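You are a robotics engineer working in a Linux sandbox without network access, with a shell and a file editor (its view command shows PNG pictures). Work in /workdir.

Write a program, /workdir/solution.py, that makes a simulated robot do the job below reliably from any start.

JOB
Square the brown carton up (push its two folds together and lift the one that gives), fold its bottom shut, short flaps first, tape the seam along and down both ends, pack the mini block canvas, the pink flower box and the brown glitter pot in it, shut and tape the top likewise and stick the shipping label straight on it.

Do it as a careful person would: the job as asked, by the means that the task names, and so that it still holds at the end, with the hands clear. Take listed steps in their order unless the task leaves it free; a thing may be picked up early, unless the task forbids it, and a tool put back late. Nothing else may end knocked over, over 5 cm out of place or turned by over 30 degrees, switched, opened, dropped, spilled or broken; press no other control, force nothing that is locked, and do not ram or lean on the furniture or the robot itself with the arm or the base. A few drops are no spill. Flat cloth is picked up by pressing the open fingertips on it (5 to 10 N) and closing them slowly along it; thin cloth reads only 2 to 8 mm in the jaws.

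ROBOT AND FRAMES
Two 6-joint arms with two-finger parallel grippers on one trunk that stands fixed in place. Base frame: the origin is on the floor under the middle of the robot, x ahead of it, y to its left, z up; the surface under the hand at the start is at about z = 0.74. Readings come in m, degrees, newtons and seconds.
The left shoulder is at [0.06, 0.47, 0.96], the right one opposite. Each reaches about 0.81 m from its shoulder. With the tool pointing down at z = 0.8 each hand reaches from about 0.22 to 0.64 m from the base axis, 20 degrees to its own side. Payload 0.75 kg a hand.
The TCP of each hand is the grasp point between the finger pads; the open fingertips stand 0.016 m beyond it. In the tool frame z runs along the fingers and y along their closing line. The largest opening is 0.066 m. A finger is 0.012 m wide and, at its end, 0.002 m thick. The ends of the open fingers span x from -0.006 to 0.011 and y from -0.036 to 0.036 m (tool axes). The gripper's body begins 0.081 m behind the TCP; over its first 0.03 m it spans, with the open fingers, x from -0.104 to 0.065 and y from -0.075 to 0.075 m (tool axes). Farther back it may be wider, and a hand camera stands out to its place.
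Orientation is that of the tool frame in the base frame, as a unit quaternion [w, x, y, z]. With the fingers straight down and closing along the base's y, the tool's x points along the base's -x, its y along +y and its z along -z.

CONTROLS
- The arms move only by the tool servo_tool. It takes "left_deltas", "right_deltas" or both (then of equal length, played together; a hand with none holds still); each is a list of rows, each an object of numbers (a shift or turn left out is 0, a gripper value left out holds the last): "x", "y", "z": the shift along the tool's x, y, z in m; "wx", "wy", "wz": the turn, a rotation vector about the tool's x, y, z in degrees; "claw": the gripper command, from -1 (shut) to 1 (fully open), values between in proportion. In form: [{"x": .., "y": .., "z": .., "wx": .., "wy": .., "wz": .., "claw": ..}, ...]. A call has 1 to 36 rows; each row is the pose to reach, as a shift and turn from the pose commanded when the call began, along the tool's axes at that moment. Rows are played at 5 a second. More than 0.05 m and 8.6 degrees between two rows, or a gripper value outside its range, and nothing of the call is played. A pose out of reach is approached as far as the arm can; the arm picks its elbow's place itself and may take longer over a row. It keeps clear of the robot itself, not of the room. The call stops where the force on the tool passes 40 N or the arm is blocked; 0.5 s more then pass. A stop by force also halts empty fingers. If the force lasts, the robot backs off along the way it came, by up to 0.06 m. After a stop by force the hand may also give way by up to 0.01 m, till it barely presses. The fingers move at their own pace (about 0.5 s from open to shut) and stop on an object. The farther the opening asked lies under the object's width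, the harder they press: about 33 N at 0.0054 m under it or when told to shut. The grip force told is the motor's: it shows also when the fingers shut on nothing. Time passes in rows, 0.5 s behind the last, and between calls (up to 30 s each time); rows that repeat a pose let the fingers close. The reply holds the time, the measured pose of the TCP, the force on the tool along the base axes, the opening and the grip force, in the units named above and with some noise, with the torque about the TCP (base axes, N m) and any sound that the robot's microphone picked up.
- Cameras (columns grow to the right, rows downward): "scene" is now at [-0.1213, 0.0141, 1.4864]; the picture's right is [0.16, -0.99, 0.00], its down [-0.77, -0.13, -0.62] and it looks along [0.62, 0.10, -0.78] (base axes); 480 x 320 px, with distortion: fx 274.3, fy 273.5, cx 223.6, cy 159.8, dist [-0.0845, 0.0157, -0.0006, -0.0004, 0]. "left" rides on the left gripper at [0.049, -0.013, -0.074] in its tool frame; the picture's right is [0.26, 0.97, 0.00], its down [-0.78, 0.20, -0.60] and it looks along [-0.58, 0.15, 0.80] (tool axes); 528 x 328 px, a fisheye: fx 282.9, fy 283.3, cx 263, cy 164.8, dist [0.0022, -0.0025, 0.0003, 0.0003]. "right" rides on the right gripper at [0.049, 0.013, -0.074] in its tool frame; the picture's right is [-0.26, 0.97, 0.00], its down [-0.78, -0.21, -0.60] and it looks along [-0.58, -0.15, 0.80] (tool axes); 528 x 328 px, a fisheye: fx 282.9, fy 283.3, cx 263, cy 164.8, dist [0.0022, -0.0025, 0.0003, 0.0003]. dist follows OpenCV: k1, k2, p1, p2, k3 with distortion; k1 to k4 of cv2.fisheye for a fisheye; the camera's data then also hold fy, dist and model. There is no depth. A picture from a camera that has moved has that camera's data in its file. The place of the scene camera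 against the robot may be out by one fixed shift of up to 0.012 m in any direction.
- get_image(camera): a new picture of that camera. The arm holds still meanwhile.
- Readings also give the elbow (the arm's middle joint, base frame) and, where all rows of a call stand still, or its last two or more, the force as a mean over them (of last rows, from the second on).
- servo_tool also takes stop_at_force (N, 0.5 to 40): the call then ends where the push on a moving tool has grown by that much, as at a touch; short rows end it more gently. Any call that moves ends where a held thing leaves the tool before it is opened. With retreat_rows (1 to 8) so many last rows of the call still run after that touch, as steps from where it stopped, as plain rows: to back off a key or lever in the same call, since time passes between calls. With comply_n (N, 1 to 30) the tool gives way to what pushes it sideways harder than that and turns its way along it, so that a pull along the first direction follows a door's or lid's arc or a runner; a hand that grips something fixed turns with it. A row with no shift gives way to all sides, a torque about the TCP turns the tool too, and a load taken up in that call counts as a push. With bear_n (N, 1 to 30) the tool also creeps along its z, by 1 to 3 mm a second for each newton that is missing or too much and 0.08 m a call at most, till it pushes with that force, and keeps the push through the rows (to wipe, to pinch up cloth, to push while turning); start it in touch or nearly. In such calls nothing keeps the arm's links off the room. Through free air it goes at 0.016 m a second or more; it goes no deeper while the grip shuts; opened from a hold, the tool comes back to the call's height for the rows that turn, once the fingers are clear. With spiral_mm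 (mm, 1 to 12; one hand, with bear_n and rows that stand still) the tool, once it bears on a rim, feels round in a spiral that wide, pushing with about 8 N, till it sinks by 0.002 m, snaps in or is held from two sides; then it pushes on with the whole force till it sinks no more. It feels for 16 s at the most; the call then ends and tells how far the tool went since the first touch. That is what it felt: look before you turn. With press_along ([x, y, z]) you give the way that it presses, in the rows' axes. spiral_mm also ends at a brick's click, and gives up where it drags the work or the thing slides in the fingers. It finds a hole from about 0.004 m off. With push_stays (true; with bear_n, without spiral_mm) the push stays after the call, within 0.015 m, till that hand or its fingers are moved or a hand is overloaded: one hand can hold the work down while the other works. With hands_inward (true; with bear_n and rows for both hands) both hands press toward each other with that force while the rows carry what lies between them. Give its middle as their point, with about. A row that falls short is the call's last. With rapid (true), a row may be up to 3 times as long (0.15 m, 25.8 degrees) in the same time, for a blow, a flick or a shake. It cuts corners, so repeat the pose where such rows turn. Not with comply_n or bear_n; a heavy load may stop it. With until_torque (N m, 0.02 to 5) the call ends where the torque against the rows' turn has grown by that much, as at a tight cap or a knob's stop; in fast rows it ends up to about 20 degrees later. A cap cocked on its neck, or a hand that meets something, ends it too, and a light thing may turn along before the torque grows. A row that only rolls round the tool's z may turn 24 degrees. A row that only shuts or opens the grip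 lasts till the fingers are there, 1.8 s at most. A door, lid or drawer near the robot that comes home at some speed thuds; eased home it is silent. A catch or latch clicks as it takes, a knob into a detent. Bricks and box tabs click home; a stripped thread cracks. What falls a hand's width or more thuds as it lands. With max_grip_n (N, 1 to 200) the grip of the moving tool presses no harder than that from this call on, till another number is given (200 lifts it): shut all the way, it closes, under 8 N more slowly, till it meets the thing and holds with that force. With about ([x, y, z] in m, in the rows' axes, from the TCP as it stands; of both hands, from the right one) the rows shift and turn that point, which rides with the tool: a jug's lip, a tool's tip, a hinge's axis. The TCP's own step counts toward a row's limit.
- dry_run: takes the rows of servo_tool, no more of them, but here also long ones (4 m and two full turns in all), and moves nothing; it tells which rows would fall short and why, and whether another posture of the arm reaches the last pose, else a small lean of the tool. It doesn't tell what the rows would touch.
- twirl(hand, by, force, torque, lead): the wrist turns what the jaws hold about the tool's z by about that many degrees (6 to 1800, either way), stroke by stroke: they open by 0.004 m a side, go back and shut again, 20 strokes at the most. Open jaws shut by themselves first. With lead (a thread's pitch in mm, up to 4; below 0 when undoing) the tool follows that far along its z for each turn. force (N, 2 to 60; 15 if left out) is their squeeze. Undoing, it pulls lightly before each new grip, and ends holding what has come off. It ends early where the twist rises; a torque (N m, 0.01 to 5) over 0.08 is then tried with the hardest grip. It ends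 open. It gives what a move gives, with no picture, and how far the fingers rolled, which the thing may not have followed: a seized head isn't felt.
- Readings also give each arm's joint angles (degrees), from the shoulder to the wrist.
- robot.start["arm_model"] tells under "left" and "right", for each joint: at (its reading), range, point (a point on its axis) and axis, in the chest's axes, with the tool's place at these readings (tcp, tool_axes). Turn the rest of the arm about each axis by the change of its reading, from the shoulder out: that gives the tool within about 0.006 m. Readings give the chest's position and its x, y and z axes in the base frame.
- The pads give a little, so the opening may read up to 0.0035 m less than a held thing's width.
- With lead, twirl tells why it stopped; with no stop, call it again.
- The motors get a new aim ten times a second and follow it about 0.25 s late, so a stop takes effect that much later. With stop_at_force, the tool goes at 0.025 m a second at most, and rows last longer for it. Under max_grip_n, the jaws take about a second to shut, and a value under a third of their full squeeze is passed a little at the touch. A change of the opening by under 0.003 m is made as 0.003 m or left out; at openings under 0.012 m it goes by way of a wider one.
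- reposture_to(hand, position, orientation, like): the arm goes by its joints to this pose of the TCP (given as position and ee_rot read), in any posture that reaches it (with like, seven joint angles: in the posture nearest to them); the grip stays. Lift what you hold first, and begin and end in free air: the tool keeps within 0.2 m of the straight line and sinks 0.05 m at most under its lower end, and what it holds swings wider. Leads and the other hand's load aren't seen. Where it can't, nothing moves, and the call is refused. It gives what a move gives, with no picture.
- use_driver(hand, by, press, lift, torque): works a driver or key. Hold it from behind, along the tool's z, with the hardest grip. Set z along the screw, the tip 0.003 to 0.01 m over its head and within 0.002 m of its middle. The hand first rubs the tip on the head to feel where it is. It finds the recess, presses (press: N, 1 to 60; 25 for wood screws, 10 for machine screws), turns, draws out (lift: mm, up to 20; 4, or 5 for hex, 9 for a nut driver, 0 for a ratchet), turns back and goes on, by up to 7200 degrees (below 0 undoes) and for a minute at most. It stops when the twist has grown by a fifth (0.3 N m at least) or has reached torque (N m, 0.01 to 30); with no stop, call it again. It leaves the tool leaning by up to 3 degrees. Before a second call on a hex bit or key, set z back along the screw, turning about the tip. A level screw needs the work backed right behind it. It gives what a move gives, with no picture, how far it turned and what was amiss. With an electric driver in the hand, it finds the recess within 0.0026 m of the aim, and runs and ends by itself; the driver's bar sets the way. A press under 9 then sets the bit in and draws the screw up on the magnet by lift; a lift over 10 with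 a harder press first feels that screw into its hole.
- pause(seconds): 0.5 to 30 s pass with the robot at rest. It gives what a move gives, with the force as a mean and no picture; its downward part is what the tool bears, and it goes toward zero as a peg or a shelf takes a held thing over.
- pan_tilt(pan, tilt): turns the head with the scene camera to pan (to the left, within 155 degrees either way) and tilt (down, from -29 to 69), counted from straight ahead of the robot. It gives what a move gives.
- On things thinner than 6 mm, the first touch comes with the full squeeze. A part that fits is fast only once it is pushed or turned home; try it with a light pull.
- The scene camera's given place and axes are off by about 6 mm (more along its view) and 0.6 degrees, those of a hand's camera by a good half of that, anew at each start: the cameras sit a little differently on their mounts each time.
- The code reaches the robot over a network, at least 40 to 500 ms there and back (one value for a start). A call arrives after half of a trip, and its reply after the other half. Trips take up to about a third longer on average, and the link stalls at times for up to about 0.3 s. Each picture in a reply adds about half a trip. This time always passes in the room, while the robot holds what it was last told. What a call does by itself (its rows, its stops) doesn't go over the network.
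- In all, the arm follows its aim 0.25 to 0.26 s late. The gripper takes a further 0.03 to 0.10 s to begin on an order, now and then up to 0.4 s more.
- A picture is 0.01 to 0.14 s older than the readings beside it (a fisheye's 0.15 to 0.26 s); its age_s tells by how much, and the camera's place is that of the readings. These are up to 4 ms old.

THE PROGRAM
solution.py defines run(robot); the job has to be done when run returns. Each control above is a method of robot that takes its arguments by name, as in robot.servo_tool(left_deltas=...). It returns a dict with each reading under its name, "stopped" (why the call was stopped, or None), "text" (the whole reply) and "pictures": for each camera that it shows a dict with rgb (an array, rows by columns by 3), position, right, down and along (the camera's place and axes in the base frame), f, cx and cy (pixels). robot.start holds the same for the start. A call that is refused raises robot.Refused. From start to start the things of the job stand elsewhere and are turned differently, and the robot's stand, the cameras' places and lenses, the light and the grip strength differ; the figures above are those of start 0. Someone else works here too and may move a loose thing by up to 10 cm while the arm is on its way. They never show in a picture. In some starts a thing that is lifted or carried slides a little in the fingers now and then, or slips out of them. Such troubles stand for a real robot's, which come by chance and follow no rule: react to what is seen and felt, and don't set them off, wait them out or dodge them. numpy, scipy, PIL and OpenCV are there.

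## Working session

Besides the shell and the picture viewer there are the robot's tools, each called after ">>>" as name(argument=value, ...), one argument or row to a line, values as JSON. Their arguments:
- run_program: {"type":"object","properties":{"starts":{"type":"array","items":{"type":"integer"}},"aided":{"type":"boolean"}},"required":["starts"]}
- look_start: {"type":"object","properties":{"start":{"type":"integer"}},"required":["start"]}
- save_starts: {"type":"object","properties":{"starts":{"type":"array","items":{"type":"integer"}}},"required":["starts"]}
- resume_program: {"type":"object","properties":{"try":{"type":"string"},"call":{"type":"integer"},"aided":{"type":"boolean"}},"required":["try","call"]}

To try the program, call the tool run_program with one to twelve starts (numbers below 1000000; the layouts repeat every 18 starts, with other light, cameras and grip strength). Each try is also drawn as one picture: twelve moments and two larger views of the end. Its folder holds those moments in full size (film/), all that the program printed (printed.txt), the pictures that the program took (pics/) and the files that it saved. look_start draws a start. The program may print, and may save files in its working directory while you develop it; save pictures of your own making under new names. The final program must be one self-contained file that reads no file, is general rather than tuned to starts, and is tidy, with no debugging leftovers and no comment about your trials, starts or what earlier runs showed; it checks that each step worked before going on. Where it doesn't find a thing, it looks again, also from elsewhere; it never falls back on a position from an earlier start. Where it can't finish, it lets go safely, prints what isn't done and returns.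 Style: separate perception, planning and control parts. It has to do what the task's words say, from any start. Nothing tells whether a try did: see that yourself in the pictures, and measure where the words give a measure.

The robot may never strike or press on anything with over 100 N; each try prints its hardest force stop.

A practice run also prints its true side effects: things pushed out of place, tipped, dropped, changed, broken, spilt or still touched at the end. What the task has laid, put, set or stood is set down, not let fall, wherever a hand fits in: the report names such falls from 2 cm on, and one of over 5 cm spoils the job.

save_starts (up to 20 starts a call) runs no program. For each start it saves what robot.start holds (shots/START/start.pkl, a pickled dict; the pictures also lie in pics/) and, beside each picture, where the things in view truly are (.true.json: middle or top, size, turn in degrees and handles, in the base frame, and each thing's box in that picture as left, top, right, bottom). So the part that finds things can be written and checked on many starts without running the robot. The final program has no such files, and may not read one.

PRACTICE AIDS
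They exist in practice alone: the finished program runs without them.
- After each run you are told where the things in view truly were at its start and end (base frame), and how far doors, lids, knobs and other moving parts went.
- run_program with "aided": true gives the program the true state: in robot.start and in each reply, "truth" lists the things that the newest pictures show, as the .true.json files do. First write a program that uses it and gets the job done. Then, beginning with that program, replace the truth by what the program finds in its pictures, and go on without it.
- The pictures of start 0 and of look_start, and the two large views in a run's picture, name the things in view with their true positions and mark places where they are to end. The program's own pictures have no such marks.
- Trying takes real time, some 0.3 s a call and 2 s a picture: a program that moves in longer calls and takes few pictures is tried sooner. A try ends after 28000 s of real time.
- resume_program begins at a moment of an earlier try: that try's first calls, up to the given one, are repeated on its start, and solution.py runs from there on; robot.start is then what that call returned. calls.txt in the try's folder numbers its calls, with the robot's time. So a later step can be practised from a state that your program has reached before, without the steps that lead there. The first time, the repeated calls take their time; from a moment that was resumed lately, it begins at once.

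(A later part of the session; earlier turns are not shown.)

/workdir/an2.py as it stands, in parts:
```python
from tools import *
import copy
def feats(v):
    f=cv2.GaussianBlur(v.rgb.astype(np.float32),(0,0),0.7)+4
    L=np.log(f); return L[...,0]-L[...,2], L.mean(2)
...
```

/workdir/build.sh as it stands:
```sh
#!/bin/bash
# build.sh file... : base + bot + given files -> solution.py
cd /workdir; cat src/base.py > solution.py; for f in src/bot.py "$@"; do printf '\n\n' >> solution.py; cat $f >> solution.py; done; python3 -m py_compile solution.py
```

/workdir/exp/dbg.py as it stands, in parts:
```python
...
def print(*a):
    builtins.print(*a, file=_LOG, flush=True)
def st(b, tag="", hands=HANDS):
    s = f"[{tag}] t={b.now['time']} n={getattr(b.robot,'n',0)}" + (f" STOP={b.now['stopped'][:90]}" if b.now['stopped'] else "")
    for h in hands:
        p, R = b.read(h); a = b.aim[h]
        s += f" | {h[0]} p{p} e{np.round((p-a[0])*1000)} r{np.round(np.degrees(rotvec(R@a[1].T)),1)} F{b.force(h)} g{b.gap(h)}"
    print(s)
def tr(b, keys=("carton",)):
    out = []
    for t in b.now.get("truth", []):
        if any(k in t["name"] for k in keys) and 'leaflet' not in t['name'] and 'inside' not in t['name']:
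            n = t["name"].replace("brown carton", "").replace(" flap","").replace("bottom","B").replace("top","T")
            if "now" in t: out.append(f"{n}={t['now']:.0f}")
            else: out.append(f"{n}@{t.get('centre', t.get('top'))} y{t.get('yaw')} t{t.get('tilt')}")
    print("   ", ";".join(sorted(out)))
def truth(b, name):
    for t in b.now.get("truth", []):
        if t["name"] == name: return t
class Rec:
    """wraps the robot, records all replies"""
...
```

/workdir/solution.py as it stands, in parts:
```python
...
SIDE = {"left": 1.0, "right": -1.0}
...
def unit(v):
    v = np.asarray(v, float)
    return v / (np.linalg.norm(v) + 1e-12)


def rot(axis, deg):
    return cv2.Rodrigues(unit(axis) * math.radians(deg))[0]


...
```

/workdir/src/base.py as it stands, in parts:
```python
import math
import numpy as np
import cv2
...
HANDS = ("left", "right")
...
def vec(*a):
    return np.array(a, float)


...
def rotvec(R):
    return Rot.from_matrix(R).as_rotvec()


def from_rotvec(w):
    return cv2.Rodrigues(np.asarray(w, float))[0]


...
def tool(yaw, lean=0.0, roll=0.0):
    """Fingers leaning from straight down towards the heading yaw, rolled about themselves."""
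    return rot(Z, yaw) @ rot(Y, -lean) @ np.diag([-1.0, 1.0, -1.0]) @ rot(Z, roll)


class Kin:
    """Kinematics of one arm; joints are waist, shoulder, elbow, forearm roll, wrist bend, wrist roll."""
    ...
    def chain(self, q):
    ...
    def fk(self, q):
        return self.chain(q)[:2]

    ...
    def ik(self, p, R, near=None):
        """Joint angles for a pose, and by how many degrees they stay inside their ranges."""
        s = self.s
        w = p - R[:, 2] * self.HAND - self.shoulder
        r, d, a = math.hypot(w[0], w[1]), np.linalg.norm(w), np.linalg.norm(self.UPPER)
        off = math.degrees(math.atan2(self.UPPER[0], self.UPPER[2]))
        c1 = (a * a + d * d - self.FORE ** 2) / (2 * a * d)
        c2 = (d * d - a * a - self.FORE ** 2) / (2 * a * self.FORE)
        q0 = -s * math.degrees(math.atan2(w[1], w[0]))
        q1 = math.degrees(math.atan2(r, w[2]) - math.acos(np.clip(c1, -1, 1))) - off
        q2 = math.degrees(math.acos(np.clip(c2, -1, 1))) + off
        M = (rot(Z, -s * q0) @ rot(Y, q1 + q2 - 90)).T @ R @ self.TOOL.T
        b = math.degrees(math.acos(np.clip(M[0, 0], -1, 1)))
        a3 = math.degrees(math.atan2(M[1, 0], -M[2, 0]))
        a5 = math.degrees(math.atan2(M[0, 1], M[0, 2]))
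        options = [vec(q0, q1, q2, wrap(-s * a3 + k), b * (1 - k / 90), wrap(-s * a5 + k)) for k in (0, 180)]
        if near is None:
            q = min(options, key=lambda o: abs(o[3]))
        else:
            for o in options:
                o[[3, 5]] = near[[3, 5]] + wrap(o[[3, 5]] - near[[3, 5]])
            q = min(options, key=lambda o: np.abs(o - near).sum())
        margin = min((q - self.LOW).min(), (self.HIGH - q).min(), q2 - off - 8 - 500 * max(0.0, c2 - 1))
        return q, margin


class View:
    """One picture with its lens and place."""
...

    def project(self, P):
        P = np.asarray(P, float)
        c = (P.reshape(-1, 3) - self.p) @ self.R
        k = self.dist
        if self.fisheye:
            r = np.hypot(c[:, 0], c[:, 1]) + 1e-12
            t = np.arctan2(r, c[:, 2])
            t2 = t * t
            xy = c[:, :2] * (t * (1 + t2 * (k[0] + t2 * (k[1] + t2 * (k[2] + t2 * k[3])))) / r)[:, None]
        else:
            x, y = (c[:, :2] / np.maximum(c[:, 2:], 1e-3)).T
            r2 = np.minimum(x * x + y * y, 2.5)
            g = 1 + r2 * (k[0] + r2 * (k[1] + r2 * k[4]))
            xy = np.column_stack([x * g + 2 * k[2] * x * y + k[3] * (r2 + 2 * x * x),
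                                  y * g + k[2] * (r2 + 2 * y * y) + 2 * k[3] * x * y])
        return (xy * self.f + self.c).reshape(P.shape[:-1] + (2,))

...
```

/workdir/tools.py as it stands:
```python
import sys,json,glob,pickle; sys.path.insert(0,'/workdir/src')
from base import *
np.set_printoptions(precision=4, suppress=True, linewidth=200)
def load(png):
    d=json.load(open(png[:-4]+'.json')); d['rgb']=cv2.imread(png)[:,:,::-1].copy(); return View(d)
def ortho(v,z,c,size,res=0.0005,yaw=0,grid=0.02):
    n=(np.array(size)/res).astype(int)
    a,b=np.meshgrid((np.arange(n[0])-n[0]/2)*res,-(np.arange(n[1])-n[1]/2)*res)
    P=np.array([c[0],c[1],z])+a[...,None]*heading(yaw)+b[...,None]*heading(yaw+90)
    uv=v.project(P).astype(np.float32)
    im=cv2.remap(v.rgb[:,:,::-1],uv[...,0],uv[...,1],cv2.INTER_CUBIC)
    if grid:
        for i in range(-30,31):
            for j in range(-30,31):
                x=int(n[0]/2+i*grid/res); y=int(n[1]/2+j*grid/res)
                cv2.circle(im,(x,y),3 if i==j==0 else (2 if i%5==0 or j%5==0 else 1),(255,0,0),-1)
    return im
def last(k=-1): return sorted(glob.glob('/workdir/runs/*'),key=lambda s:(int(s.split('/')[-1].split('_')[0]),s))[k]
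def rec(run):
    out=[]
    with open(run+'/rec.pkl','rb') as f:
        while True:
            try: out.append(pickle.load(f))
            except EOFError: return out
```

```bash
cd /workdir
cat > src/bot.py <<'E'
class Unreachable(Exception):
    pass


class Bot:
    """Moves the hands through true poses in the base frame, keeping track of what was last commanded."""
    GIVE = vec(0.25, 0.33, 0.33, 1.0, 1.0, 1.0)
    SAG = vec(0, 0.13, 0.1, 0.2, 0.2, 0)

    def __init__(self, robot):
        self.robot = robot
        self.now = dict(robot.start)
        self.kin = {h: Kin(h) for h in HANDS}
        self.offset = {h: np.zeros(6) for h in HANDS}
        self.mount = {h: np.zeros(6) for h in HANDS}
        self.head = np.zeros(6)
        self.command = {}
        for h in HANDS:
            self.resync(h)

    def told(self, hand):
        w, x, y, z = self.now[hand + "_ee_rot"]
        return np.array(self.now[hand + "_position"], float), Rot.from_quat([x, y, z, w]).as_matrix()

    def joints(self, hand):
        near = np.array(self.now[hand + "_joint angles"], float)[[0, 1, 3, 4, 5, 6]]
        q = self.kin[hand].ik(*self.told(hand), near)[0]
        return q if np.abs(q - near).max() < 0.5 else near

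    def read(self, hand):
        return self.kin[hand].fk(self.joints(hand) + self.offset[hand])

    def force(self, hand):
        return np.array(self.now[hand + "_ft_force"], float)

    def gap(self, hand):
        return self.now[hand + "_finger_gap"]

    def sag(self, hand, q):
        return self.SAG * self.kin[hand].weight(q)

    def resync(self, hand):
        """Works out the commanded joint angles from the readings and the load on the motors."""
        q = self.joints(hand)
        _, _, points, axes = self.kin[hand].chain(q)
        load = np.r_[np.cross(axes, points[3] - points)[:3] @ self.force(hand), axes[3:] @ self.now[hand + "_ft_torque"]]
        self.command[hand] = q - self.GIVE * load - self.sag(hand, q)

    def aimed_joints(self, hand):
        q = self.command[hand]
        return q + self.sag(hand, q) + self.offset[hand]

    def aim(self, hand):
        return self.kin[hand].fk(self.aimed_joints(hand))

    def call(self, name, **arguments):
        self.now.update(getattr(self.robot, name)(**arguments))

    def look(self, camera):
        self.call("get_image", camera=camera)
        view = View(self.now["pictures"][camera])
        if camera == "scene":
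            return view.moved(self.head)
        return view.on_hand(self.kin[camera], self.joints(camera), self.offset[camera], self.mount[camera])

    def play(self, tracks, **options):
        """tracks: hand -> (true joint angles, claw) for each row. Returns why it stopped, or None."""
        tracks = {h: [(q - self.offset[h] - self.sag(h, q), c) for q, c in t] for h, t in tracks.items()}
        poses = {h: [self.kin[h].fk(q) for q, _ in t] for h, t in tracks.items()}
        n, i = len(next(iter(tracks.values()))), 0
        while i < n:
            j = min(n, i + 36)
            origin = {h: self.kin[h].fk(self.command[h]) for h in tracks}
            for h in tracks:
                j = next((k for k in range(i + 1, j) if np.linalg.norm(rotvec(origin[h][1].T @ poses[h][k][1])) > 2.0), j)
            rows = {h + "_deltas": [] for h in tracks}
            for h, (p0, R0) in origin.items():
                for (p, R), (_, claw) in zip(poses[h][i:j], tracks[h][i:j]):
                    values = np.r_[R0.T @ (p - p0), np.degrees(rotvec(R0.T @ R))]
                    row = dict(zip(("x", "y", "z", "wx", "wy", "wz"), map(float, values)))
                    if claw is not None:
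                        row["claw"] = float(claw)
                    rows[h + "_deltas"].append(row)
            self.call("servo_tool", **rows, **options)
            if self.now["stopped"]:
                for h in tracks:
                    self.resync(h)
                return self.now["stopped"]
            for h in tracks:
                self.command[h] = tracks[h][j - 1][0]
            i = j
        return None

    def solve(self, hand, pose, near):
        q, margin = self.kin[hand].ik(*pose, near)
        if self.kin[hand].margin(q - self.offset[hand]) < 1.0 or margin < -8:
            raise Unreachable(f"the {hand} hand does not reach {np.round(pose[0], 3)} (joints {np.round(q)})")
        return q

    def move(self, step=0.03, turn=7.0, claw=None, hold=0, options=None, **ways):
        """ways: hand -> pose or list of poses, joined by straight lines; both hands pass their n-th poses together."""
        ways = {h: [self.aim(h)] + (w if isinstance(w, list) else [w]) for h, w in ways.items()}
        tracks = {h: [] for h in ways}
        last = {h: self.aimed_joints(h) for h in ways}
        for k in range(1, len(next(iter(ways.values())))):
            legs = {h: (w[k - 1], w[k][0] - w[k - 1][0], rotvec(w[k - 1][1].T @ w[k][1])) for h, w in ways.items()}
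            n = max(1, *(math.ceil(max(np.linalg.norm(d) / step, np.degrees(np.linalg.norm(w)) / turn) - 0.02)
                         for _, d, w in legs.values()))
            for h, (a, d, w) in legs.items():
                for t in np.arange(1, n + 1) / n:
                    last[h] = self.solve(h, (a[0] + d * t, a[1] @ from_rotvec(w * t)), last[h])
                    tracks[h].append((last[h], claw.get(h) if isinstance(claw, dict) else claw))
        for track in tracks.values():
            track += [track[-1]] * hold
        return self.play(tracks, **(options or {}))

    def grip(self, hand, claw, rows=3, **options):
        return self.play({hand: [(self.aimed_joints(hand), claw)] * rows}, **options)
E
python3 - <<'E'
s=open('/workdir/src/base.py').read()
s=s.replace('''        margin = min((q - self.LOW).min(), (self.HIGH - q).min(), q2 - off - 8 - 500 * max(0.0, c2 - 1))
        return q, margin
''','''        return q, self.margin(q) - 500 * max(0.0, c2 - 1)

    def margin(self, q):
        return min((q - self.LOW).min(), (self.HIGH - q).min(), q[2] - 20)

    def weight(self, q):
        """The torque of the arm's own weight on each joint."""
        p, _, points, axes = self.chain(q)
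        links = [(0.8, (points[1] + points[2]) / 2, 2), (0.7, (points[2] + points[3]) / 2, 4), (0.9, (points[3] + p) / 2, 5)]
        return sum((np.cross(c - points, -9.81 * m * Z) * axes).sum(1) * (np.arange(6) < n) for m, c, n in links)
''')
s=s.replace('''    def project(self, P):''','''    def placed(self, p, R):
        view = copy.copy(self)
        view.p, view.R = p, R
        return view

    def moved(self, x):
        """The same picture with the camera shifted by x[:3] and turned by x[3:] (base axes)."""
        return self.placed(self.p + x[:3], from_rotvec(x[3:]) @ self.R)

    def on_hand(self, kin, q, offset, mount):
        """The same picture from a hand whose joints and camera mount are off by so much."""
        (p0, R0), (p, R) = kin.fk(q), kin.fk(q + offset)
        return self.placed(p + R @ (R0.T @ (self.p - p0) + mount[:3]), R @ from_rotvec(mount[3:]) @ R0.T @ self.R)

    def project(self, P):''').replace("import math\n","import copy\nimport math\n")
open('/workdir/src/base.py','w').write(s)
s=open('/workdir/exp/dbg.py').read()
s=s.replace("a = b.aim[h]","a = b.aim(h)").replace('''g{b.gap(h)}"''','''g{b.gap(h)}"''')
s+='''
CAL={0:{'left':[1.68,0.79,-0.61,-5.86,0.04,-0.13,-2.79,2.72,3.59,-0.51,-0.17,-0.01],'right':[0.4,0.65,-1.22,-1.56,2.09,4.56,0.28,2.88,1.43,0.19,0.01,0]},
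9:{'left':[-0.91,-0.98,1.13,2.56,-0.78,0.87,-2.02,-0.87,-0.46,0.02,-0.24,0.01],'right':[0.63,-0.28,0.62,-1.14,-1.45,-2.31,-4.31,0.33,-2.78,-0.19,0.05,-0.02]}}
def mkbot(robot,start=9):
    b=Bot(Rec(robot))
    for h in HANDS:
        x=np.array(CAL[start][h]); b.offset[h]=x[:6]; b.mount[h]=np.r_[x[6:9]/1000,np.radians(x[9:])]
    return b
def see(b,*cams,keys=("carton",)):
    T={}
    for c in cams:
        b.look(c); T.update({t['name']:t for t in b.now.get('truth',[])})
    b.now['truth']=list(T.values()); tr(b,keys)
'''
open('/workdir/exp/dbg.py','w').write(s)
E
cat > show.sh <<'E'
#!/bin/bash
# show.sh [cols] [scale] [skip]: log of the last run, montage of its pictures into v/a.png
cd /workdir; R=$(ls -d runs/* | sort -t/ -k2 -n | tail -1); echo $R; cut -c1-260 $R/log.txt; tail -4 $R/printed.txt | cut -c1-200
rm -f v/a.png; python3 mont.py v/a.png ${1:-3} ${2:-1} $(ls $R/pics/*.png | tail -n +${3:-4})
E
chmod +x show.sh
python3 - <<'E'
from tools import *
# gun geometry by triangulation from run 005 (start 6), orthos at top of roll and handle
v=load('runs/003_start0/pics/004_right.png')
L=rec('runs/007_start0'); K=Kin('right')
x=np.array([0.4,0.65,-1.22,-1.56,2.09,4.56,0.28,2.88,1.43,0.19,0.01,0])
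ims=[]
for f,zs in [('004',[.742,.783,.795]),('008',[.795])]:
    v=load(f'runs/003_start0/pics/{f}_right.png')
    s=View(L[0][2]['pictures']['right']); w,xx,y,z=L[0][2]['right_ee_rot']; R0=Rot.from_quat([xx,y,z,w]).as_matrix(); p0=np.array(L[0][2]['right_position'])
    R=v.R@s.R.T@R0; p=v.p-R@R0.T@(s.p-p0); q=K.ik(p,R)[0]
    v=v.on_hand(K,q,x[:6],np.r_[x[6:9]/1000,np.radians(x[9:])])
    for z in zs: ims.append(ortho(v,z,(.531,-.47),(.36,.16),res=.0004,yaw=-4))
cv2.imwrite('v/a.png',np.vstack([np.hstack(ims[:2]),np.hstack(ims[2:])]))
E
```

```text
(no output)
```

View /workdir/v/a.png

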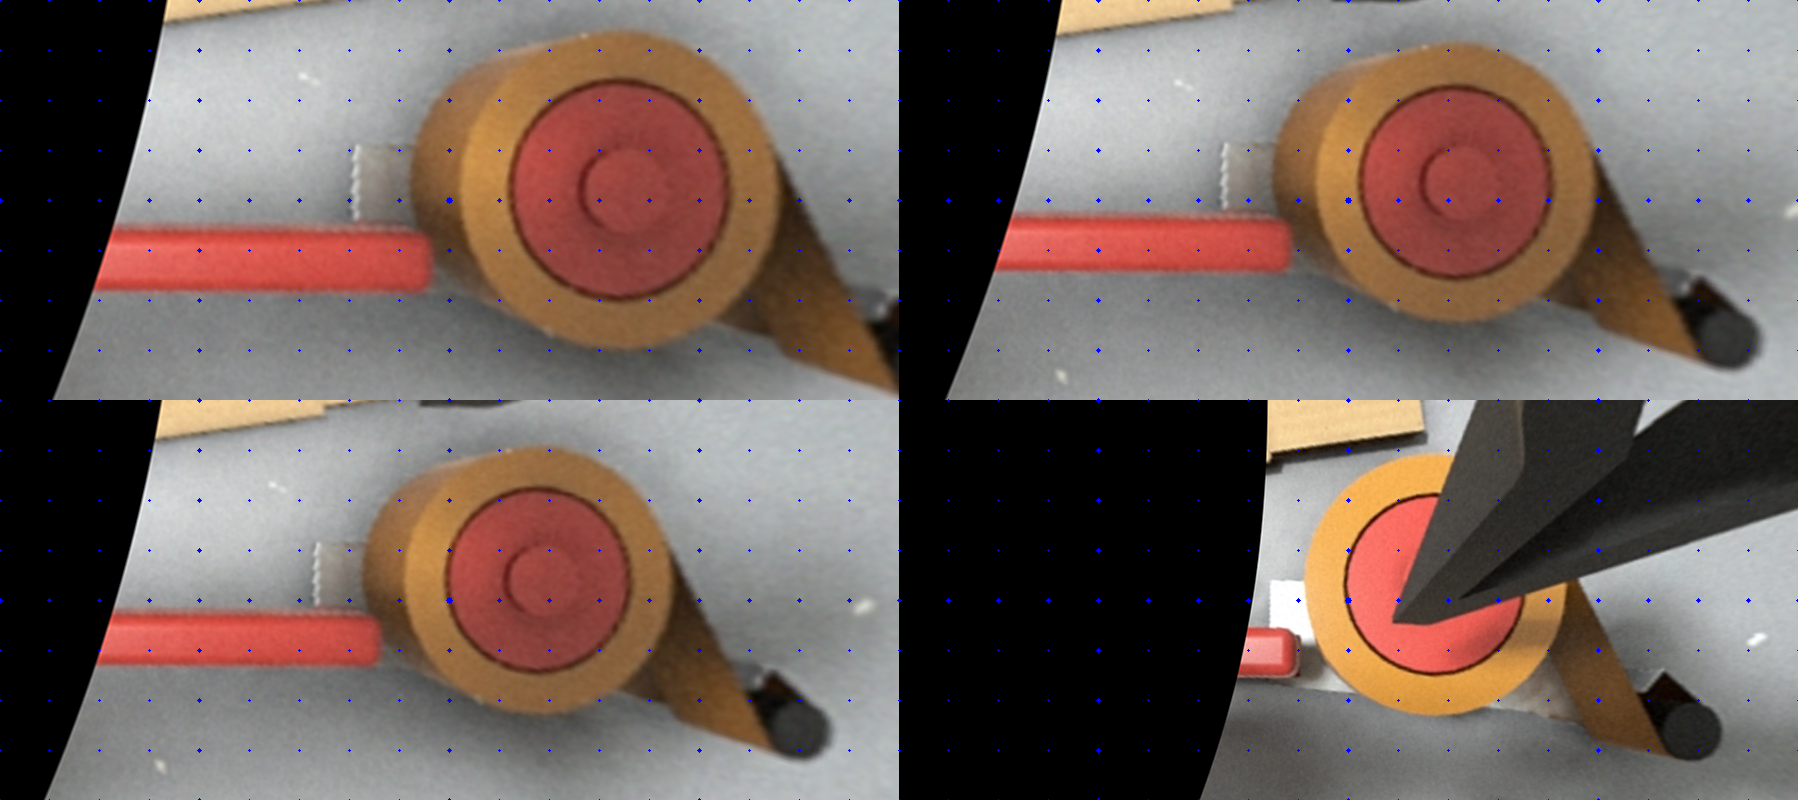

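```bash
cd /workdir; cat > exp/e4.py <<'E'
ROLLER=vec(.140,-.051,0); GRIP=vec(-.045,-.0175,-.004)
def gunpose(roller,back,tilt,side):
    """tool pose: roller at given point; back = travel direction, side = direction of tool z (roller axis)"""
    gz=-unit(side); gx0=-unit(back); G=np.column_stack([gx0,np.cross(gz,gx0),gz])@rot(Z,-tilt)
    return roller+G@(GRIP-ROLLER), G@np.diag([-1.,1,-1])
def campose(h,eye,at,roll=0):
    d=unit(at-eye); s=SIDE[h]
    yaw=math.degrees(math.atan2(d[1],d[0])); lean=math.degrees(math.acos(-d[2]))
    R=tool(yaw,lean,roll); c=unit(vec(-.42,.14*s,.9)); ax=np.cross(c,Z)
    R=R@rot(ax,-math.degrees(math.acos(c[2]))).T
    return eye-R@vec(.049,-.013*s,-.074),R
def run(robot):
    b=mkbot(robot)
    c=vec(.464,-.511,.769); yaw=10; G=rot(Z,yaw); h=c+G@GRIP
    b.move(left=(vec(.35,.3,1.0),tool(-30,20)),right=(h+Z*.12,tool(yaw))); st(b,'a')
    b.move(right=(h,tool(yaw)),step=.015); st(b,'down',['right'])
    b.grip('right',-1,4); st(b,'grip',['right']); see(b,'right',keys=['gun'])
    b.move(right=(h+Z*.1,tool(yaw)),step=.01,hold=3); st(b,'lift',['right']); see(b,'right','scene',keys=['gun'])
    r=vec(.5,-.2,.9)
    b.move(right=[(h+Z*.2,tool(yaw)),gunpose(r,-X,20,Y)],step=.02,turn=5,hold=3); st(b,'up',['right']); see(b,'right','scene',keys=['gun'])
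    b.move(left=campose('left',r+vec(-.01,.15,.03),r)); st(b,'l',['left']); b.look('left')
    b.move(left=campose('left',r+vec(.03,.13,.1),r)); st(b,'l',['left']); b.look('left')
    b.move(left=campose('left',r+vec(-.05,.3,.05),r-X*.08)); st(b,'l',['left']); b.look('left')
E
./build.sh exp/dbg.py exp/e4.py; cat > sim.py <<'E'
"""kinematic stand-in for the robot: checks reach and row limits of a program"""
from tools import *
import runpy,os
class Fake:
    class Refused(Exception): pass
    def __init__(s,start):
        s.start=start; s.now=dict(start); s.K={h:Kin(h) for h in HANDS}; s.pose={}; s.q={}; s.t=0
        for h in HANDS:
            s.q[h]=np.array(start[h+'_joint angles'])[[0,1,3,4,5,6]]; s.q[h]=s.q[h]-s.sag(h); s.pose[h]=s.K[h].fk(s.q[h])
    def sag(s,h): return vec(0,.13,.1,.2,.2,0)*s.K[h].weight(s.q[h])
    def out(s):
        for h in HANDS:
            q=s.q[h]+s.sag(h); p,R=s.K[h].fk(q); r=Rot.from_matrix(R).as_quat()
            s.now.update({h+'_position':list(p),h+'_ee_rot':[r[3],*r[:3]],h+'_joint angles':[q[0],q[1],0,*q[2:]],h+'_ft_force':[0,0,0],h+'_ft_torque':[0,0,0],'time':round(s.t,1)})
        return dict(s.now)
    def servo_tool(s,**k):
        for h in HANDS:
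            rows=k.get(h+'_deltas')
            if not rows: continue
            p0,R0=s.pose[h]
            for r in rows:
                p=p0+R0@vec(*[r.get(a,0) for a in 'xyz']); R=R0@from_rotvec(np.radians([r.get(a,0) for a in('wx','wy','wz')]))
                assert np.linalg.norm(p-s.pose[h][0])<.05 and np.degrees(np.linalg.norm(rotvec(R@s.pose[h][1].T)))<8.6,'row too long'
                q,m=s.K[h].ik(p,R,s.q[h])
                if np.abs(q-s.q[h]).max()>25 or m<0: print('WARN',h,p.round(3),q.round(),s.q[h].round(),round(m))
                s.q[h]=q; s.pose[h]=(p,R)
            n=len(rows)
        s.t+=n*.2+.7
        return s.out()
    def get_image(s,camera): return {'pictures':s.start['pictures'],'truth':s.start.get('truth',[])}
    def pause(s,**k): return s.out()
    def pan_tilt(s,**k): return s.out()
if __name__=='__main__':
    a=sys.argv[1] if len(sys.argv)>1 else '9'
    if a.isdigit(): start=pickle.load(open(f'shots/{a}/start.pkl','rb'))
    else:
        start={}
        for n,k,o in [r for r in rec(a) if r[0]!='note'][:int(sys.argv[2])+1]: start.update(o)
    os.makedirs('/tmp/f',exist_ok=True); os.chdir('/tmp/f'); f=Fake(start)
    runpy.run_path('/workdir/solution.py')['run'](f); print('ok',round(f.t),'s')
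E
python3 sim.py
```

```text
Traceback (most recent call last):
  File "/workdir/sim.py", line 40, in <module>
    runpy.run_path('/workdir/solution.py')['run'](f); print('ok',round(f.t),'s')
    ~~~~~~~~~~~~~~~~~~~~~~~~~~~~~~~~~~~~~~~~~~~~~^^^
  File "/workdir/solution.py", line 370, in run
    b.move(left=campose('left',r+vec(-.01,.15,.03),r)); st(b,'l',['left']); b.look('left')
    ~~~~~~^^^^^^^^^^^^^^^^^^^^^^^^^^^^^^^^^^^^^^^^^^^^
  File "/workdir/solution.py", line 288, in move
    last[h] = self.solve(h, (a[0] + d * t, a[1] @ from_rotvec(w * t)), last[h])
              ~~~~~~~~~~^^^^^^^^^^^^^^^^^^^^^^^^^^^^^^^^^^^^^^^^^^^^^^^^^^^^^^^
  File "/workdir/solution.py", line 274, in solve
    raise Unreachable(f"the {hand} hand does not reach {np.round(pose[0], 3)} (joints {np.round(q)})")
<run_path>.Unreachable: the left hand does not reach [ 0.488 -0.112  0.93 ] (joints [ 44.  70.  11.  41.  65. -50.])
```

```bash
cd /workdir; sed -i 's/r=vec(.5,-.2,.9)/r=vec(.5,-.1,.9)/; s/R=R@rot(ax,-math.degrees(math.acos(c\[2\]))).T/R=R@rot(ax,math.degrees(math.acos(c[2])))/' exp/e4.py; sed -i 's/^    return eye-R@vec(.049/    assert np.dot(R@c,d)>.999\n    return eye-R@vec(.049/' exp/e4.py; sed -i "s/r+vec(-.01,.15,.03),r)/r+vec(-.01,.15,.03),r,180)/; s/r+vec(.03,.13,.1),r)/r+vec(.0,.13,.1),r,180)/; s/r-X\*.08)/r-X*.08,180)/; s/left=(vec(.35,.3,1.0),tool(-30,20))/left=[(vec(.35,.3,1.0),tool(-30,20,0)),(vec(.35,.3,1.0),tool(-30,20,-80)),(vec(.35,.3,1.0),tool(-30,20,-160))]/; s/right=(h+Z\*.12,tool(yaw)))/right=[(h+Z*.12,tool(yaw))]*3)/" exp/e4.py;  sed -i 's/,180)/,-170)/g' exp/e4.py; ./build.sh exp/dbg.py exp/e4.py; python3 sim.py 2>&1 | tail -2
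```

```text
WARN left [0.41  0.146 0.963] [ 33.   5. 122.  87.  25.  69.] [ 32.   0. 122.  62.  23.  95.] 56
ok 30 s
```

>>> run_program(
  starts=[9],
  aided=true,
)

```text
start 9: the program ran to its end; ended at 33 s after 17 calls; force stops 0; side effects: tape gun is still touched; picture: runs/008_start9/film.png
truly, at the start (base frame, m): brown carton middle [0.435, -0.09, 0.742], turned -90.0 degrees; mini block canvas middle [0.35, 0.1, 0.757], turned -87.0 degrees; brown carton inside top [0.385, -0.09, 0.823], turned -90.0 degrees; pink flower box middle [0.408, 0.21, 0.757], turned -159.0 degrees; brown glitter pot middle [0.517, 0.065, 0.76], turned 143.0 degrees; shipping label middle [0.545, 0.175, 0.815], turned -90.0 degrees; label feeder middle [0.571, 0.175, 0.777], turned -90.0 degrees; brown carton left bottom flap middle [0.343, -0.06, 0.748], turned to 0.0 degrees (shut 90.0, open 0.0); brown carton back bottom flap middle [0.339, -0.25, 0.751], turned to 0.0 degrees (shut 90.0, open 0.0); brown carton front bottom flap middle [0.339, -0.09, 0.742], turned to 0.0 degrees (shut 90.0, open 0.0); brown carton left wall middle [0.435, -0.06, 0.748], turned to 2.0 degrees (shut 90.0, open 0.0); brown carton back wall middle [0.435, -0.25, 0.751], turned to 178.0 degrees (shut 90.0, open 0.0); brown carton left top flap middle [0.527, -0.06, 0.748], turned to 0.0 degrees (shut 90.0, open 0.0); brown carton front top flap middle [0.531, -0.09, 0.742], turned to 0.0 degrees (shut 90.0, open 0.0); brown carton back top flap middle [0.531, -0.25, 0.751], turned to 0.0 degrees (shut 90.0, open 0.0)
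truly, at the end (base frame, m): brown carton middle [0.44, -0.095, 0.742], turned -93.0 degrees; mini block canvas middle [0.35, 0.1, 0.757], turned -87.0 degrees; brown carton inside top [0.39, -0.092, 0.823], turned -93.0 degrees; pink flower box middle [0.408, 0.21, 0.757], turned -159.0 degrees; brown glitter pot middle [0.541, 0.032, 0.76], turned 139.0 degrees; shipping label middle [0.545, 0.175, 0.815], turned -90.0 degrees; red tape gun middle [0.385, -0.092, 0.987], turned 6.0 degrees; label feeder middle [0.571, 0.175, 0.777], turned -90.0 degrees; brown carton left bottom flap middle [0.349, -0.06, 0.748], turned to 0.0 degrees (shut 90.0, open 0.0); brown carton front bottom flap middle [0.344, -0.09, 0.742], turned to 0.0 degrees (shut 90.0, open 0.0); brown carton left wall middle [0.441, -0.065, 0.748], turned to 2.0 degrees (shut 90.0, open 0.0); brown carton left top flap middle [0.534, -0.07, 0.748], turned to 0.0 degrees (shut 90.0, open 0.0); brown carton back bottom flap middle [0.335, -0.249, 0.751], turned to 0.0 degrees (shut 90.0, open 0.0); brown carton front top flap middle [0.536, -0.1, 0.742], turned to 0.0 degrees (shut 90.0, open 0.0); brown carton back wall middle [0.431, -0.254, 0.751], turned to 178.0 degrees (shut 90.0, open 0.0); brown carton back top flap middle [0.528, -0.259, 0.751], turned to 0.0 degrees (shut 90.0, open 0.0)
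truly, parts that move: brown carton left bottom flap turns from 90 (shut) to 0 (open) degrees: 0 at the start, 0 to 0 on the way, 0 at the end; brown carton back bottom flap turns from 90 (shut) to 0 (open) degrees: 0 at the start, 0 to 0 on the way, 0 at the end; brown carton front bottom flap turns from 90 (shut) to 0 (open) degrees: 0 at the start, 0 to 0 on the way, 0 at the end; brown carton left wall turns from 90 (shut) to 0 (open) degrees: 2 at the start, 2 to 2 on the way, 2 at the end; brown carton back wall turns from 90 (shut) to 0 (open) degrees: 178 at the start, 178 to 178 on the way, 178 at the end; brown carton left top flap turns from 90 (shut) to 0 (open) degrees: 0 at the start, 0 to 0 on the way, 0 at the end; brown carton front top flap turns from 90 (shut) to 0 (open) degrees: 0 at the start, 0 to 0 on the way, 0 at the end; brown carton back top flap turns from 90 (shut) to 0 (open) degrees: 0 at the start, 0 to 0 on the way, 0 at the end
```

```bash
cd /workdir; ./show.sh 3 1.15
```

```text
runs/008_start9
[a] t=9.2 n=2 | l p[0.351 0.299 0.998] e[ 1. -1. -2.] r[0.3 0.2 0. ] F[ 1.4 -0.9 -1.3] g0.066 | r p[ 0.419 -0.536  0.888] e[-3.  0.  3.] r[ 0.   0.3 -0.2] F[-8.2  2.3  0.6] g0.066
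[down] t=11.5 n=3 | r p[ 0.424 -0.537  0.769] e[ 2. -1.  4.] r[-0.1 -0.6  0.3] F[ 0.6 -0.7  3.8] g0.066
[grip] t=13.4 n=4 | r p[ 0.424 -0.537  0.767] e[ 1. -0.  2.] r[-0.  -0.3  0.1] F[0.5 0.4 0.5] g0.0217
    red tape gun@[0.464, -0.512, 0.769] y11.0 t0
[lift] t=16.9 n=6 | r p[ 0.416 -0.536  0.855] e[ -7.   0. -10.] r[0.2 1.8 0. ] F[  1.5  -0.9 -11.8] g0.0217
    red tape gun@[0.457, -0.512, 0.832] y10.0 t27
[up] t=24.4 n=9 | r p[ 0.333 -0.097  0.987] e[-4. -1. -8.] r[-1.4  2.2  0.4] F[-5.9 -3.4 -0.7] g0.0217
    red tape gun@[0.378, -0.061, 0.988] y43.0 t103
[l] t=28.4 n=12 | l p[ 0.504 -0.03   0.916] e[ 7.  5. 16.] r[-0.4 -2.3  0.9] F[-8.9  7.3 12.5] g0.066
[l] t=30.2 n=14 | l p[ 0.497 -0.034  0.922] e[ -4.  -2. -14.] r[ 0.3  1.5 -0.2] F[ 0.7 -0.6 -6.9] g0.066
[l] t=32.3 n=16 | l p[0.446 0.114 0.93 ] e[ 3. -1.  7.] r[-0.1 -0.3  0. ] F[ 1.2 -0.5  3.4] g0.066
```

View /workdir/v/a.png

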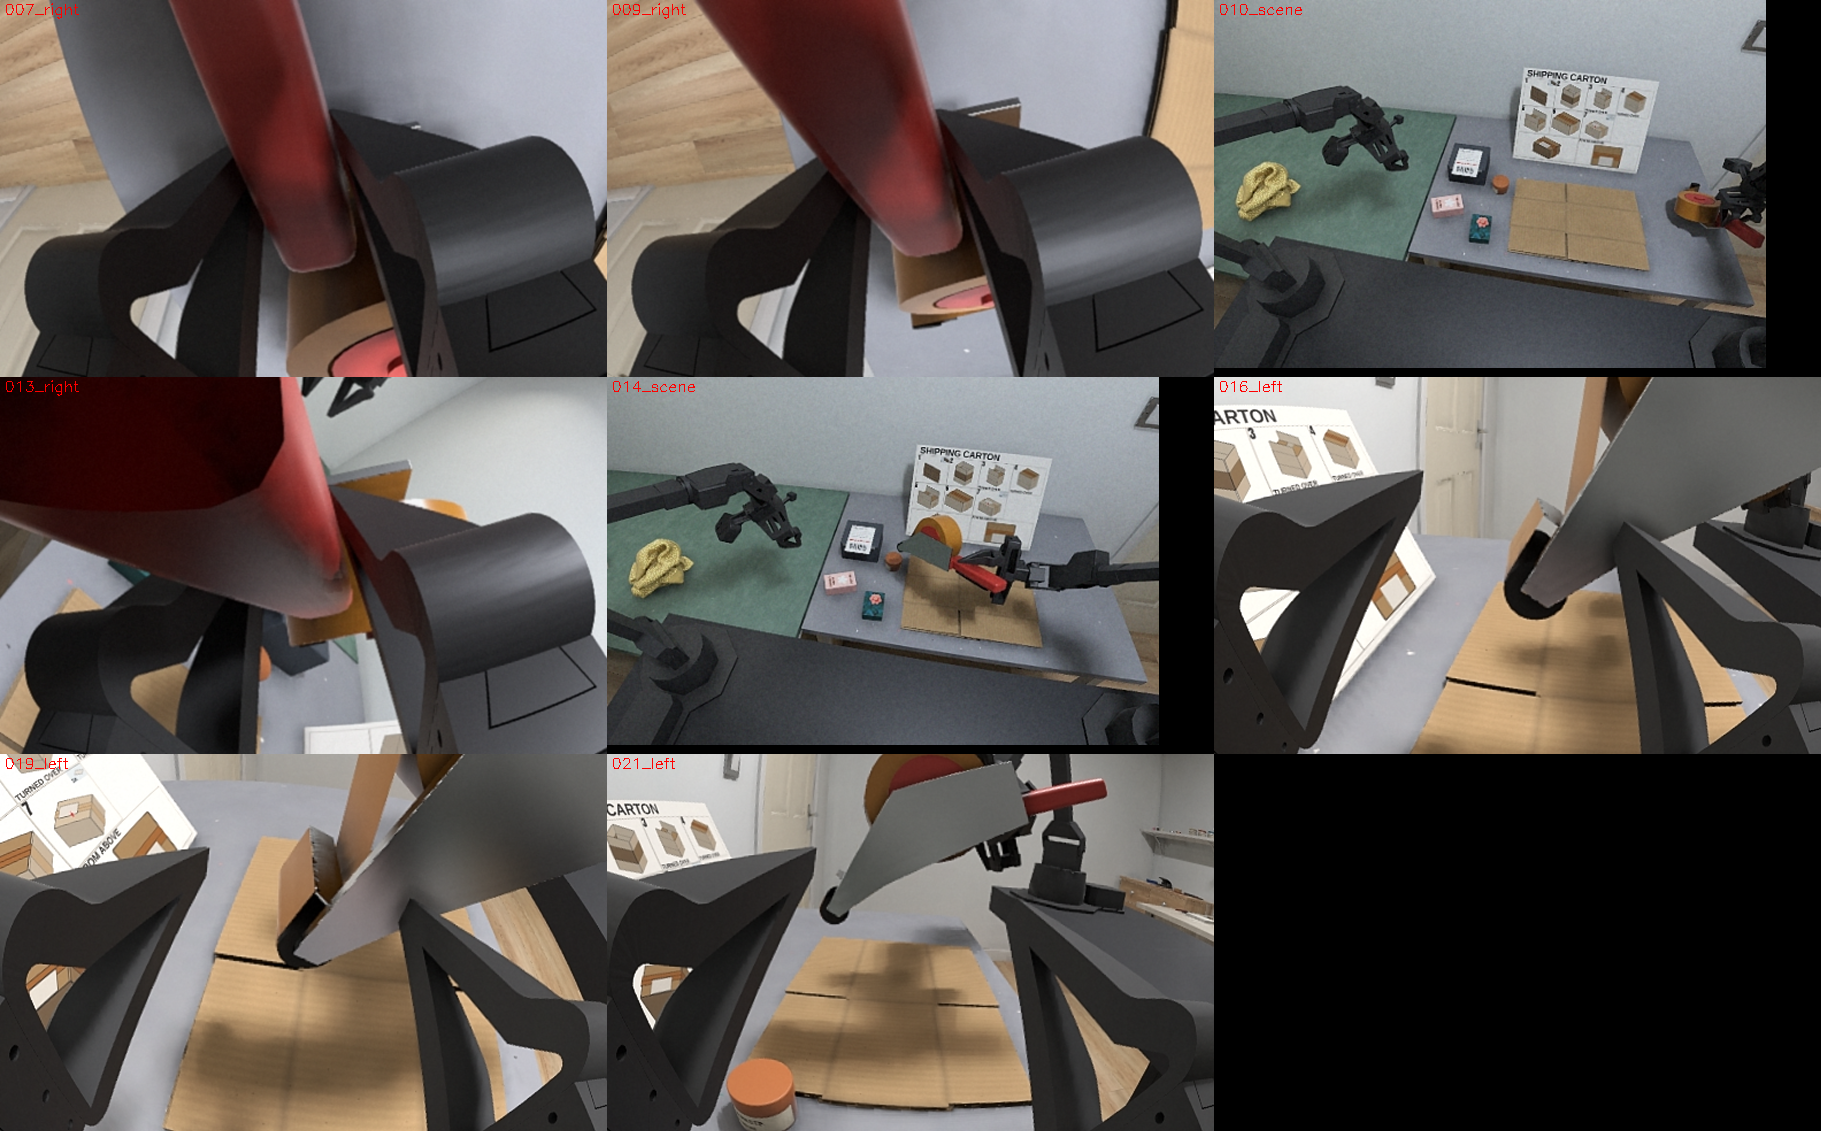

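```bash
cd /workdir
cat > exp/e5.py <<'E'
def run(robot):
    b=mkbot(robot); robot=b.robot
    b.call('pan_tilt',pan=-20,tilt=50)
    c=vec(.464,-.511,.769); yaw=10
    for gx,dz,lean in [(-.036,-.009,0),(-.036,-.009,20),(-.04,-.009,35),(-.075,-.009,50),(-.09,-.005,0)]:
        G=rot(Z,yaw); h=c+G@vec(gx,-.0175,dz); R=tool(yaw,lean)
        b.move(right=(h+Z*.08,R),claw=0.6)
        b.move(right=(h,R),step=.015,hold=2); st(b,f'down {gx} {lean}',['right'])
        b.grip('right',-1,4); st(b,'grip',['right']); print(b.now['right_finger_force'], b.now['right_ft_torque'])
        b.move(right=(h+Z*.06,R),step=.005,hold=3); st(b,'lift',['right']); see(b,'right',keys=['gun']); print(b.now['right_ft_torque'])
        b.call('pause',seconds=5); see(b,'scene',keys=['gun'])
        b.move(right=(h,R),step=.01,hold=2); b.grip('right',.6); b.move(right=(h+Z*.08,R))
        see(b,'right',keys=['gun']); g=truth(b,'red tape gun'); c=np.array(g['centre']); yaw=g['yaw']
E
./build.sh exp/dbg.py exp/e5.py
```

```text
(no output)
```

>>> run_program(
  starts=[9],
  aided=true,
)

```text
start 9: the program crashed; ended at 68 s after 35 calls; force stops 0; side effects: none; picture: runs/009_start9/film.png
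truly, at the start (base frame, m): brown carton middle [0.435, -0.09, 0.742], turned -90.0 degrees; mini block canvas middle [0.35, 0.1, 0.757], turned -87.0 degrees; brown carton inside top [0.385, -0.09, 0.823], turned -90.0 degrees; pink flower box middle [0.408, 0.21, 0.757], turned -159.0 degrees; brown glitter pot middle [0.517, 0.065, 0.76], turned 143.0 degrees; shipping label middle [0.545, 0.175, 0.815], turned -90.0 degrees; label feeder middle [0.571, 0.175, 0.777], turned -90.0 degrees; brown carton left bottom flap middle [0.343, -0.06, 0.748], turned to 0.0 degrees (shut 90.0, open 0.0); brown carton back bottom flap middle [0.339, -0.25, 0.751], turned to 0.0 degrees (shut 90.0, open 0.0); brown carton front bottom flap middle [0.339, -0.09, 0.742], turned to 0.0 degrees (shut 90.0, open 0.0); brown carton left wall middle [0.435, -0.06, 0.748], turned to 2.0 degrees (shut 90.0, open 0.0); brown carton back wall middle [0.435, -0.25, 0.751], turned to 178.0 degrees (shut 90.0, open 0.0); brown carton left top flap middle [0.527, -0.06, 0.748], turned to 0.0 degrees (shut 90.0, open 0.0); brown carton front top flap middle [0.531, -0.09, 0.742], turned to 0.0 degrees (shut 90.0, open 0.0); brown carton back top flap middle [0.531, -0.25, 0.751], turned to 0.0 degrees (shut 90.0, open 0.0)
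truly, at the end (base frame, m): brown carton middle [0.435, -0.09, 0.742], turned -90.0 degrees; mini block canvas middle [0.35, 0.1, 0.757], turned -87.0 degrees; brown carton inside top [0.385, -0.09, 0.823], turned -90.0 degrees; pink flower box middle [0.408, 0.21, 0.757], turned -159.0 degrees; brown glitter pot middle [0.517, 0.065, 0.76], turned 143.0 degrees; shipping label middle [0.545, 0.175, 0.815], turned -90.0 degrees; red tape gun middle [0.461, -0.514, 0.769], turned 10.0 degrees; label feeder middle [0.571, 0.175, 0.777], turned -90.0 degrees; brown carton right wall middle [0.435, -0.28, 0.745], turned to 2.0 degrees (shut 90.0, open 0.0); brown carton right bottom flap middle [0.343, -0.28, 0.745], turned to -0.0 degrees (shut 90.0, open 0.0); brown carton back wall middle [0.435, -0.25, 0.751], turned to 178.0 degrees (shut 90.0, open 0.0); brown carton back bottom flap middle [0.339, -0.25, 0.751], turned to 0.0 degrees (shut 90.0, open 0.0); brown carton right top flap middle [0.528, -0.28, 0.745], turned to -0.0 degrees (shut 90.0, open 0.0); brown carton left bottom flap middle [0.343, -0.06, 0.748], turned to 0.0 degrees (shut 90.0, open 0.0); brown carton left wall middle [0.435, -0.06, 0.748], turned to 2.0 degrees (shut 90.0, open 0.0); brown carton back top flap middle [0.531, -0.25, 0.751], turned to 0.0 degrees (shut 90.0, open 0.0)
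truly, parts that move: brown carton left bottom flap turns from 90 (shut) to 0 (open) degrees: 0 at the start, 0 to 0 on the way, 0 at the end; brown carton back bottom flap turns from 90 (shut) to 0 (open) degrees: 0 at the start, 0 to 0 on the way, 0 at the end; brown carton front bottom flap turns from 90 (shut) to 0 (open) degrees: 0 at the start, 0 to 0 on the way, 0 at the end; brown carton left wall turns from 90 (shut) to 0 (open) degrees: 2 at the start, 2 to 2 on the way, 2 at the end; brown carton back wall turns from 90 (shut) to 0 (open) degrees: 178 at the start, 178 to 178 on the way, 178 at the end; brown carton left top flap turns from 90 (shut) to 0 (open) degrees: 0 at the start, 0 to 0 on the way, 0 at the end; brown carton front top flap turns from 90 (shut) to 0 (open) degrees: 0 at the start, 0 to 0 on the way, 0 at the end; brown carton back top flap turns from 90 (shut) to 0 (open) degrees: 0 at the start, 0 to 0 on the way, 0 at the end
Traceback (most recent call last):
  File "solution.py", line 357, in run
    b.move(right=(h,R),step=.015,hold=2); st(b,f'down {gx} {lean}',['right'])
    ~~~~~~^^^^^^^^^^^^^^^^^^^^^^^^^^^^^^
  File "solution.py", line 288, in move
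    last[h] = self.solve(h, (a[0] + d * t, a[1] @ from_rotvec(w * t)), last[h])
              ~~~~~~~~~~^^^^^^^^^^^^^^^^^^^^^^^^^^^^^^^^^^^^^^^^^^^^^^^^^^^^^^^
  File "solution.py", line 274, in solve
    raise Unreachable(f"the {hand} hand does not reach {np.round(pose[0], 3)} (joints {np.round(q)})")
<run_path>.Unreachable: the right hand does not reach [ 0.39  -0.544  0.773] (joints [ -29.   27.  150.  139.   47. -177.])
```

```bash
cd /workdir; ./show.sh 6 0.55
```

```text
runs/009_start9
[down -0.036 0] t=7.7 n=3 | r p[ 0.434 -0.533  0.764] e[2. 1. 4.] r[-0.  -0.5  0.1] F[ 1.5 -0.6  3.3] g0.0529
[grip] t=9.3 n=4 | r p[ 0.434 -0.533  0.764] e[2. 1. 4.] r[-0.1 -0.5  0.1] F[ 1.1 -0.2  5.2] g0.0217
33.1 [0.29, 0.31, -0.07]
[lift] t=13.0 n=5 | r p[ 0.423 -0.533  0.81 ] e[ -9.   1. -10.] r[0.1 1.8 0.1] F[  0.5  -0.2 -11.6] g0.0217
    red tape gun@[0.456, -0.511, 0.804] y10.0 t14
[-0.06, -0.04, -0.04]
    red tape gun@[0.456, -0.51, 0.805] y10.0 t14
    red tape gun@[0.463, -0.513, 0.769] y10.0 t0
[down -0.036 20] t=28.2 n=14 | r p[ 0.43  -0.536  0.764] e[-1.  0.  4.] r[-0.1 -0.1  0.1] F[-2.4  0.4  4.2] g0.0528
[grip] t=29.8 n=15 | r p[ 0.431 -0.537  0.764] e[ 0. -0.  4.] r[-0.4 -0.4  0.3] F[-0.5 -1.7  3.5] g0.0217
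33.0 [0.18, 0.21, 0.2]
[lift] t=33.8 n=16 | r p[ 0.422 -0.535  0.808] e[ -8.   2. -12.] r[0.2 1.8 0.2] F[  0.8   0.3 -13.6] g0.0217
    red tape gun@[0.459, -0.512, 0.804] y10.0 t14
[-0.21, 0.0, -0.13]
    red tape gun@[0.459, -0.512, 0.804] y10.0 t14
    red tape gun@[0.464, -0.514, 0.769] y10.0 t0
[down -0.04 35] t=49.1 n=25 | r p[ 0.426 -0.538  0.76 ] e[-2.  0. -0.] r[-0.2  0.2  0.4] F[-3.   1.4  5.7] g0.0528
[grip] t=50.8 n=26 | r p[ 0.426 -0.539  0.76 ] e[-1. -1. -0.] r[-0.2  0.   0.2] F[-2.4  2.2  3.9] g0.0217
33.1 [-0.09, 0.41, -0.16]
[lift] t=54.6 n=27 | r p[ 0.422 -0.536  0.81 ] e[ -6.   2. -10.] r[0.1 1.4 0.5] F[  4.4  -1.2 -11.4] g0.0217
    red tape gun@[0.46, -0.513, 0.818] y11.0 t1
[-0.15, 0.21, -0.12]
    red tape gun@[0.46, -0.513, 0.818] y11.0 t2
    red tape gun@[0.461, -0.514, 0.769] y10.0 t0
              ~~~~~~~~~~^^^^^^^^^^^^^^^^^^^^^^^^^^^^^^^^^^^^^^^^^^^^^^^^^^^^^^^
  File "solution.py", line 274, in solve
    raise Unreachable(f"the {hand} hand does not reach {np.round(pose[0], 3)} (joints {np.round(q)})")
<run_path>.Unreachable: the right hand does not reach [ 0.39  -0.544  0.773] (joints [ -29.   27.  150.  139.   47. -177.])
```

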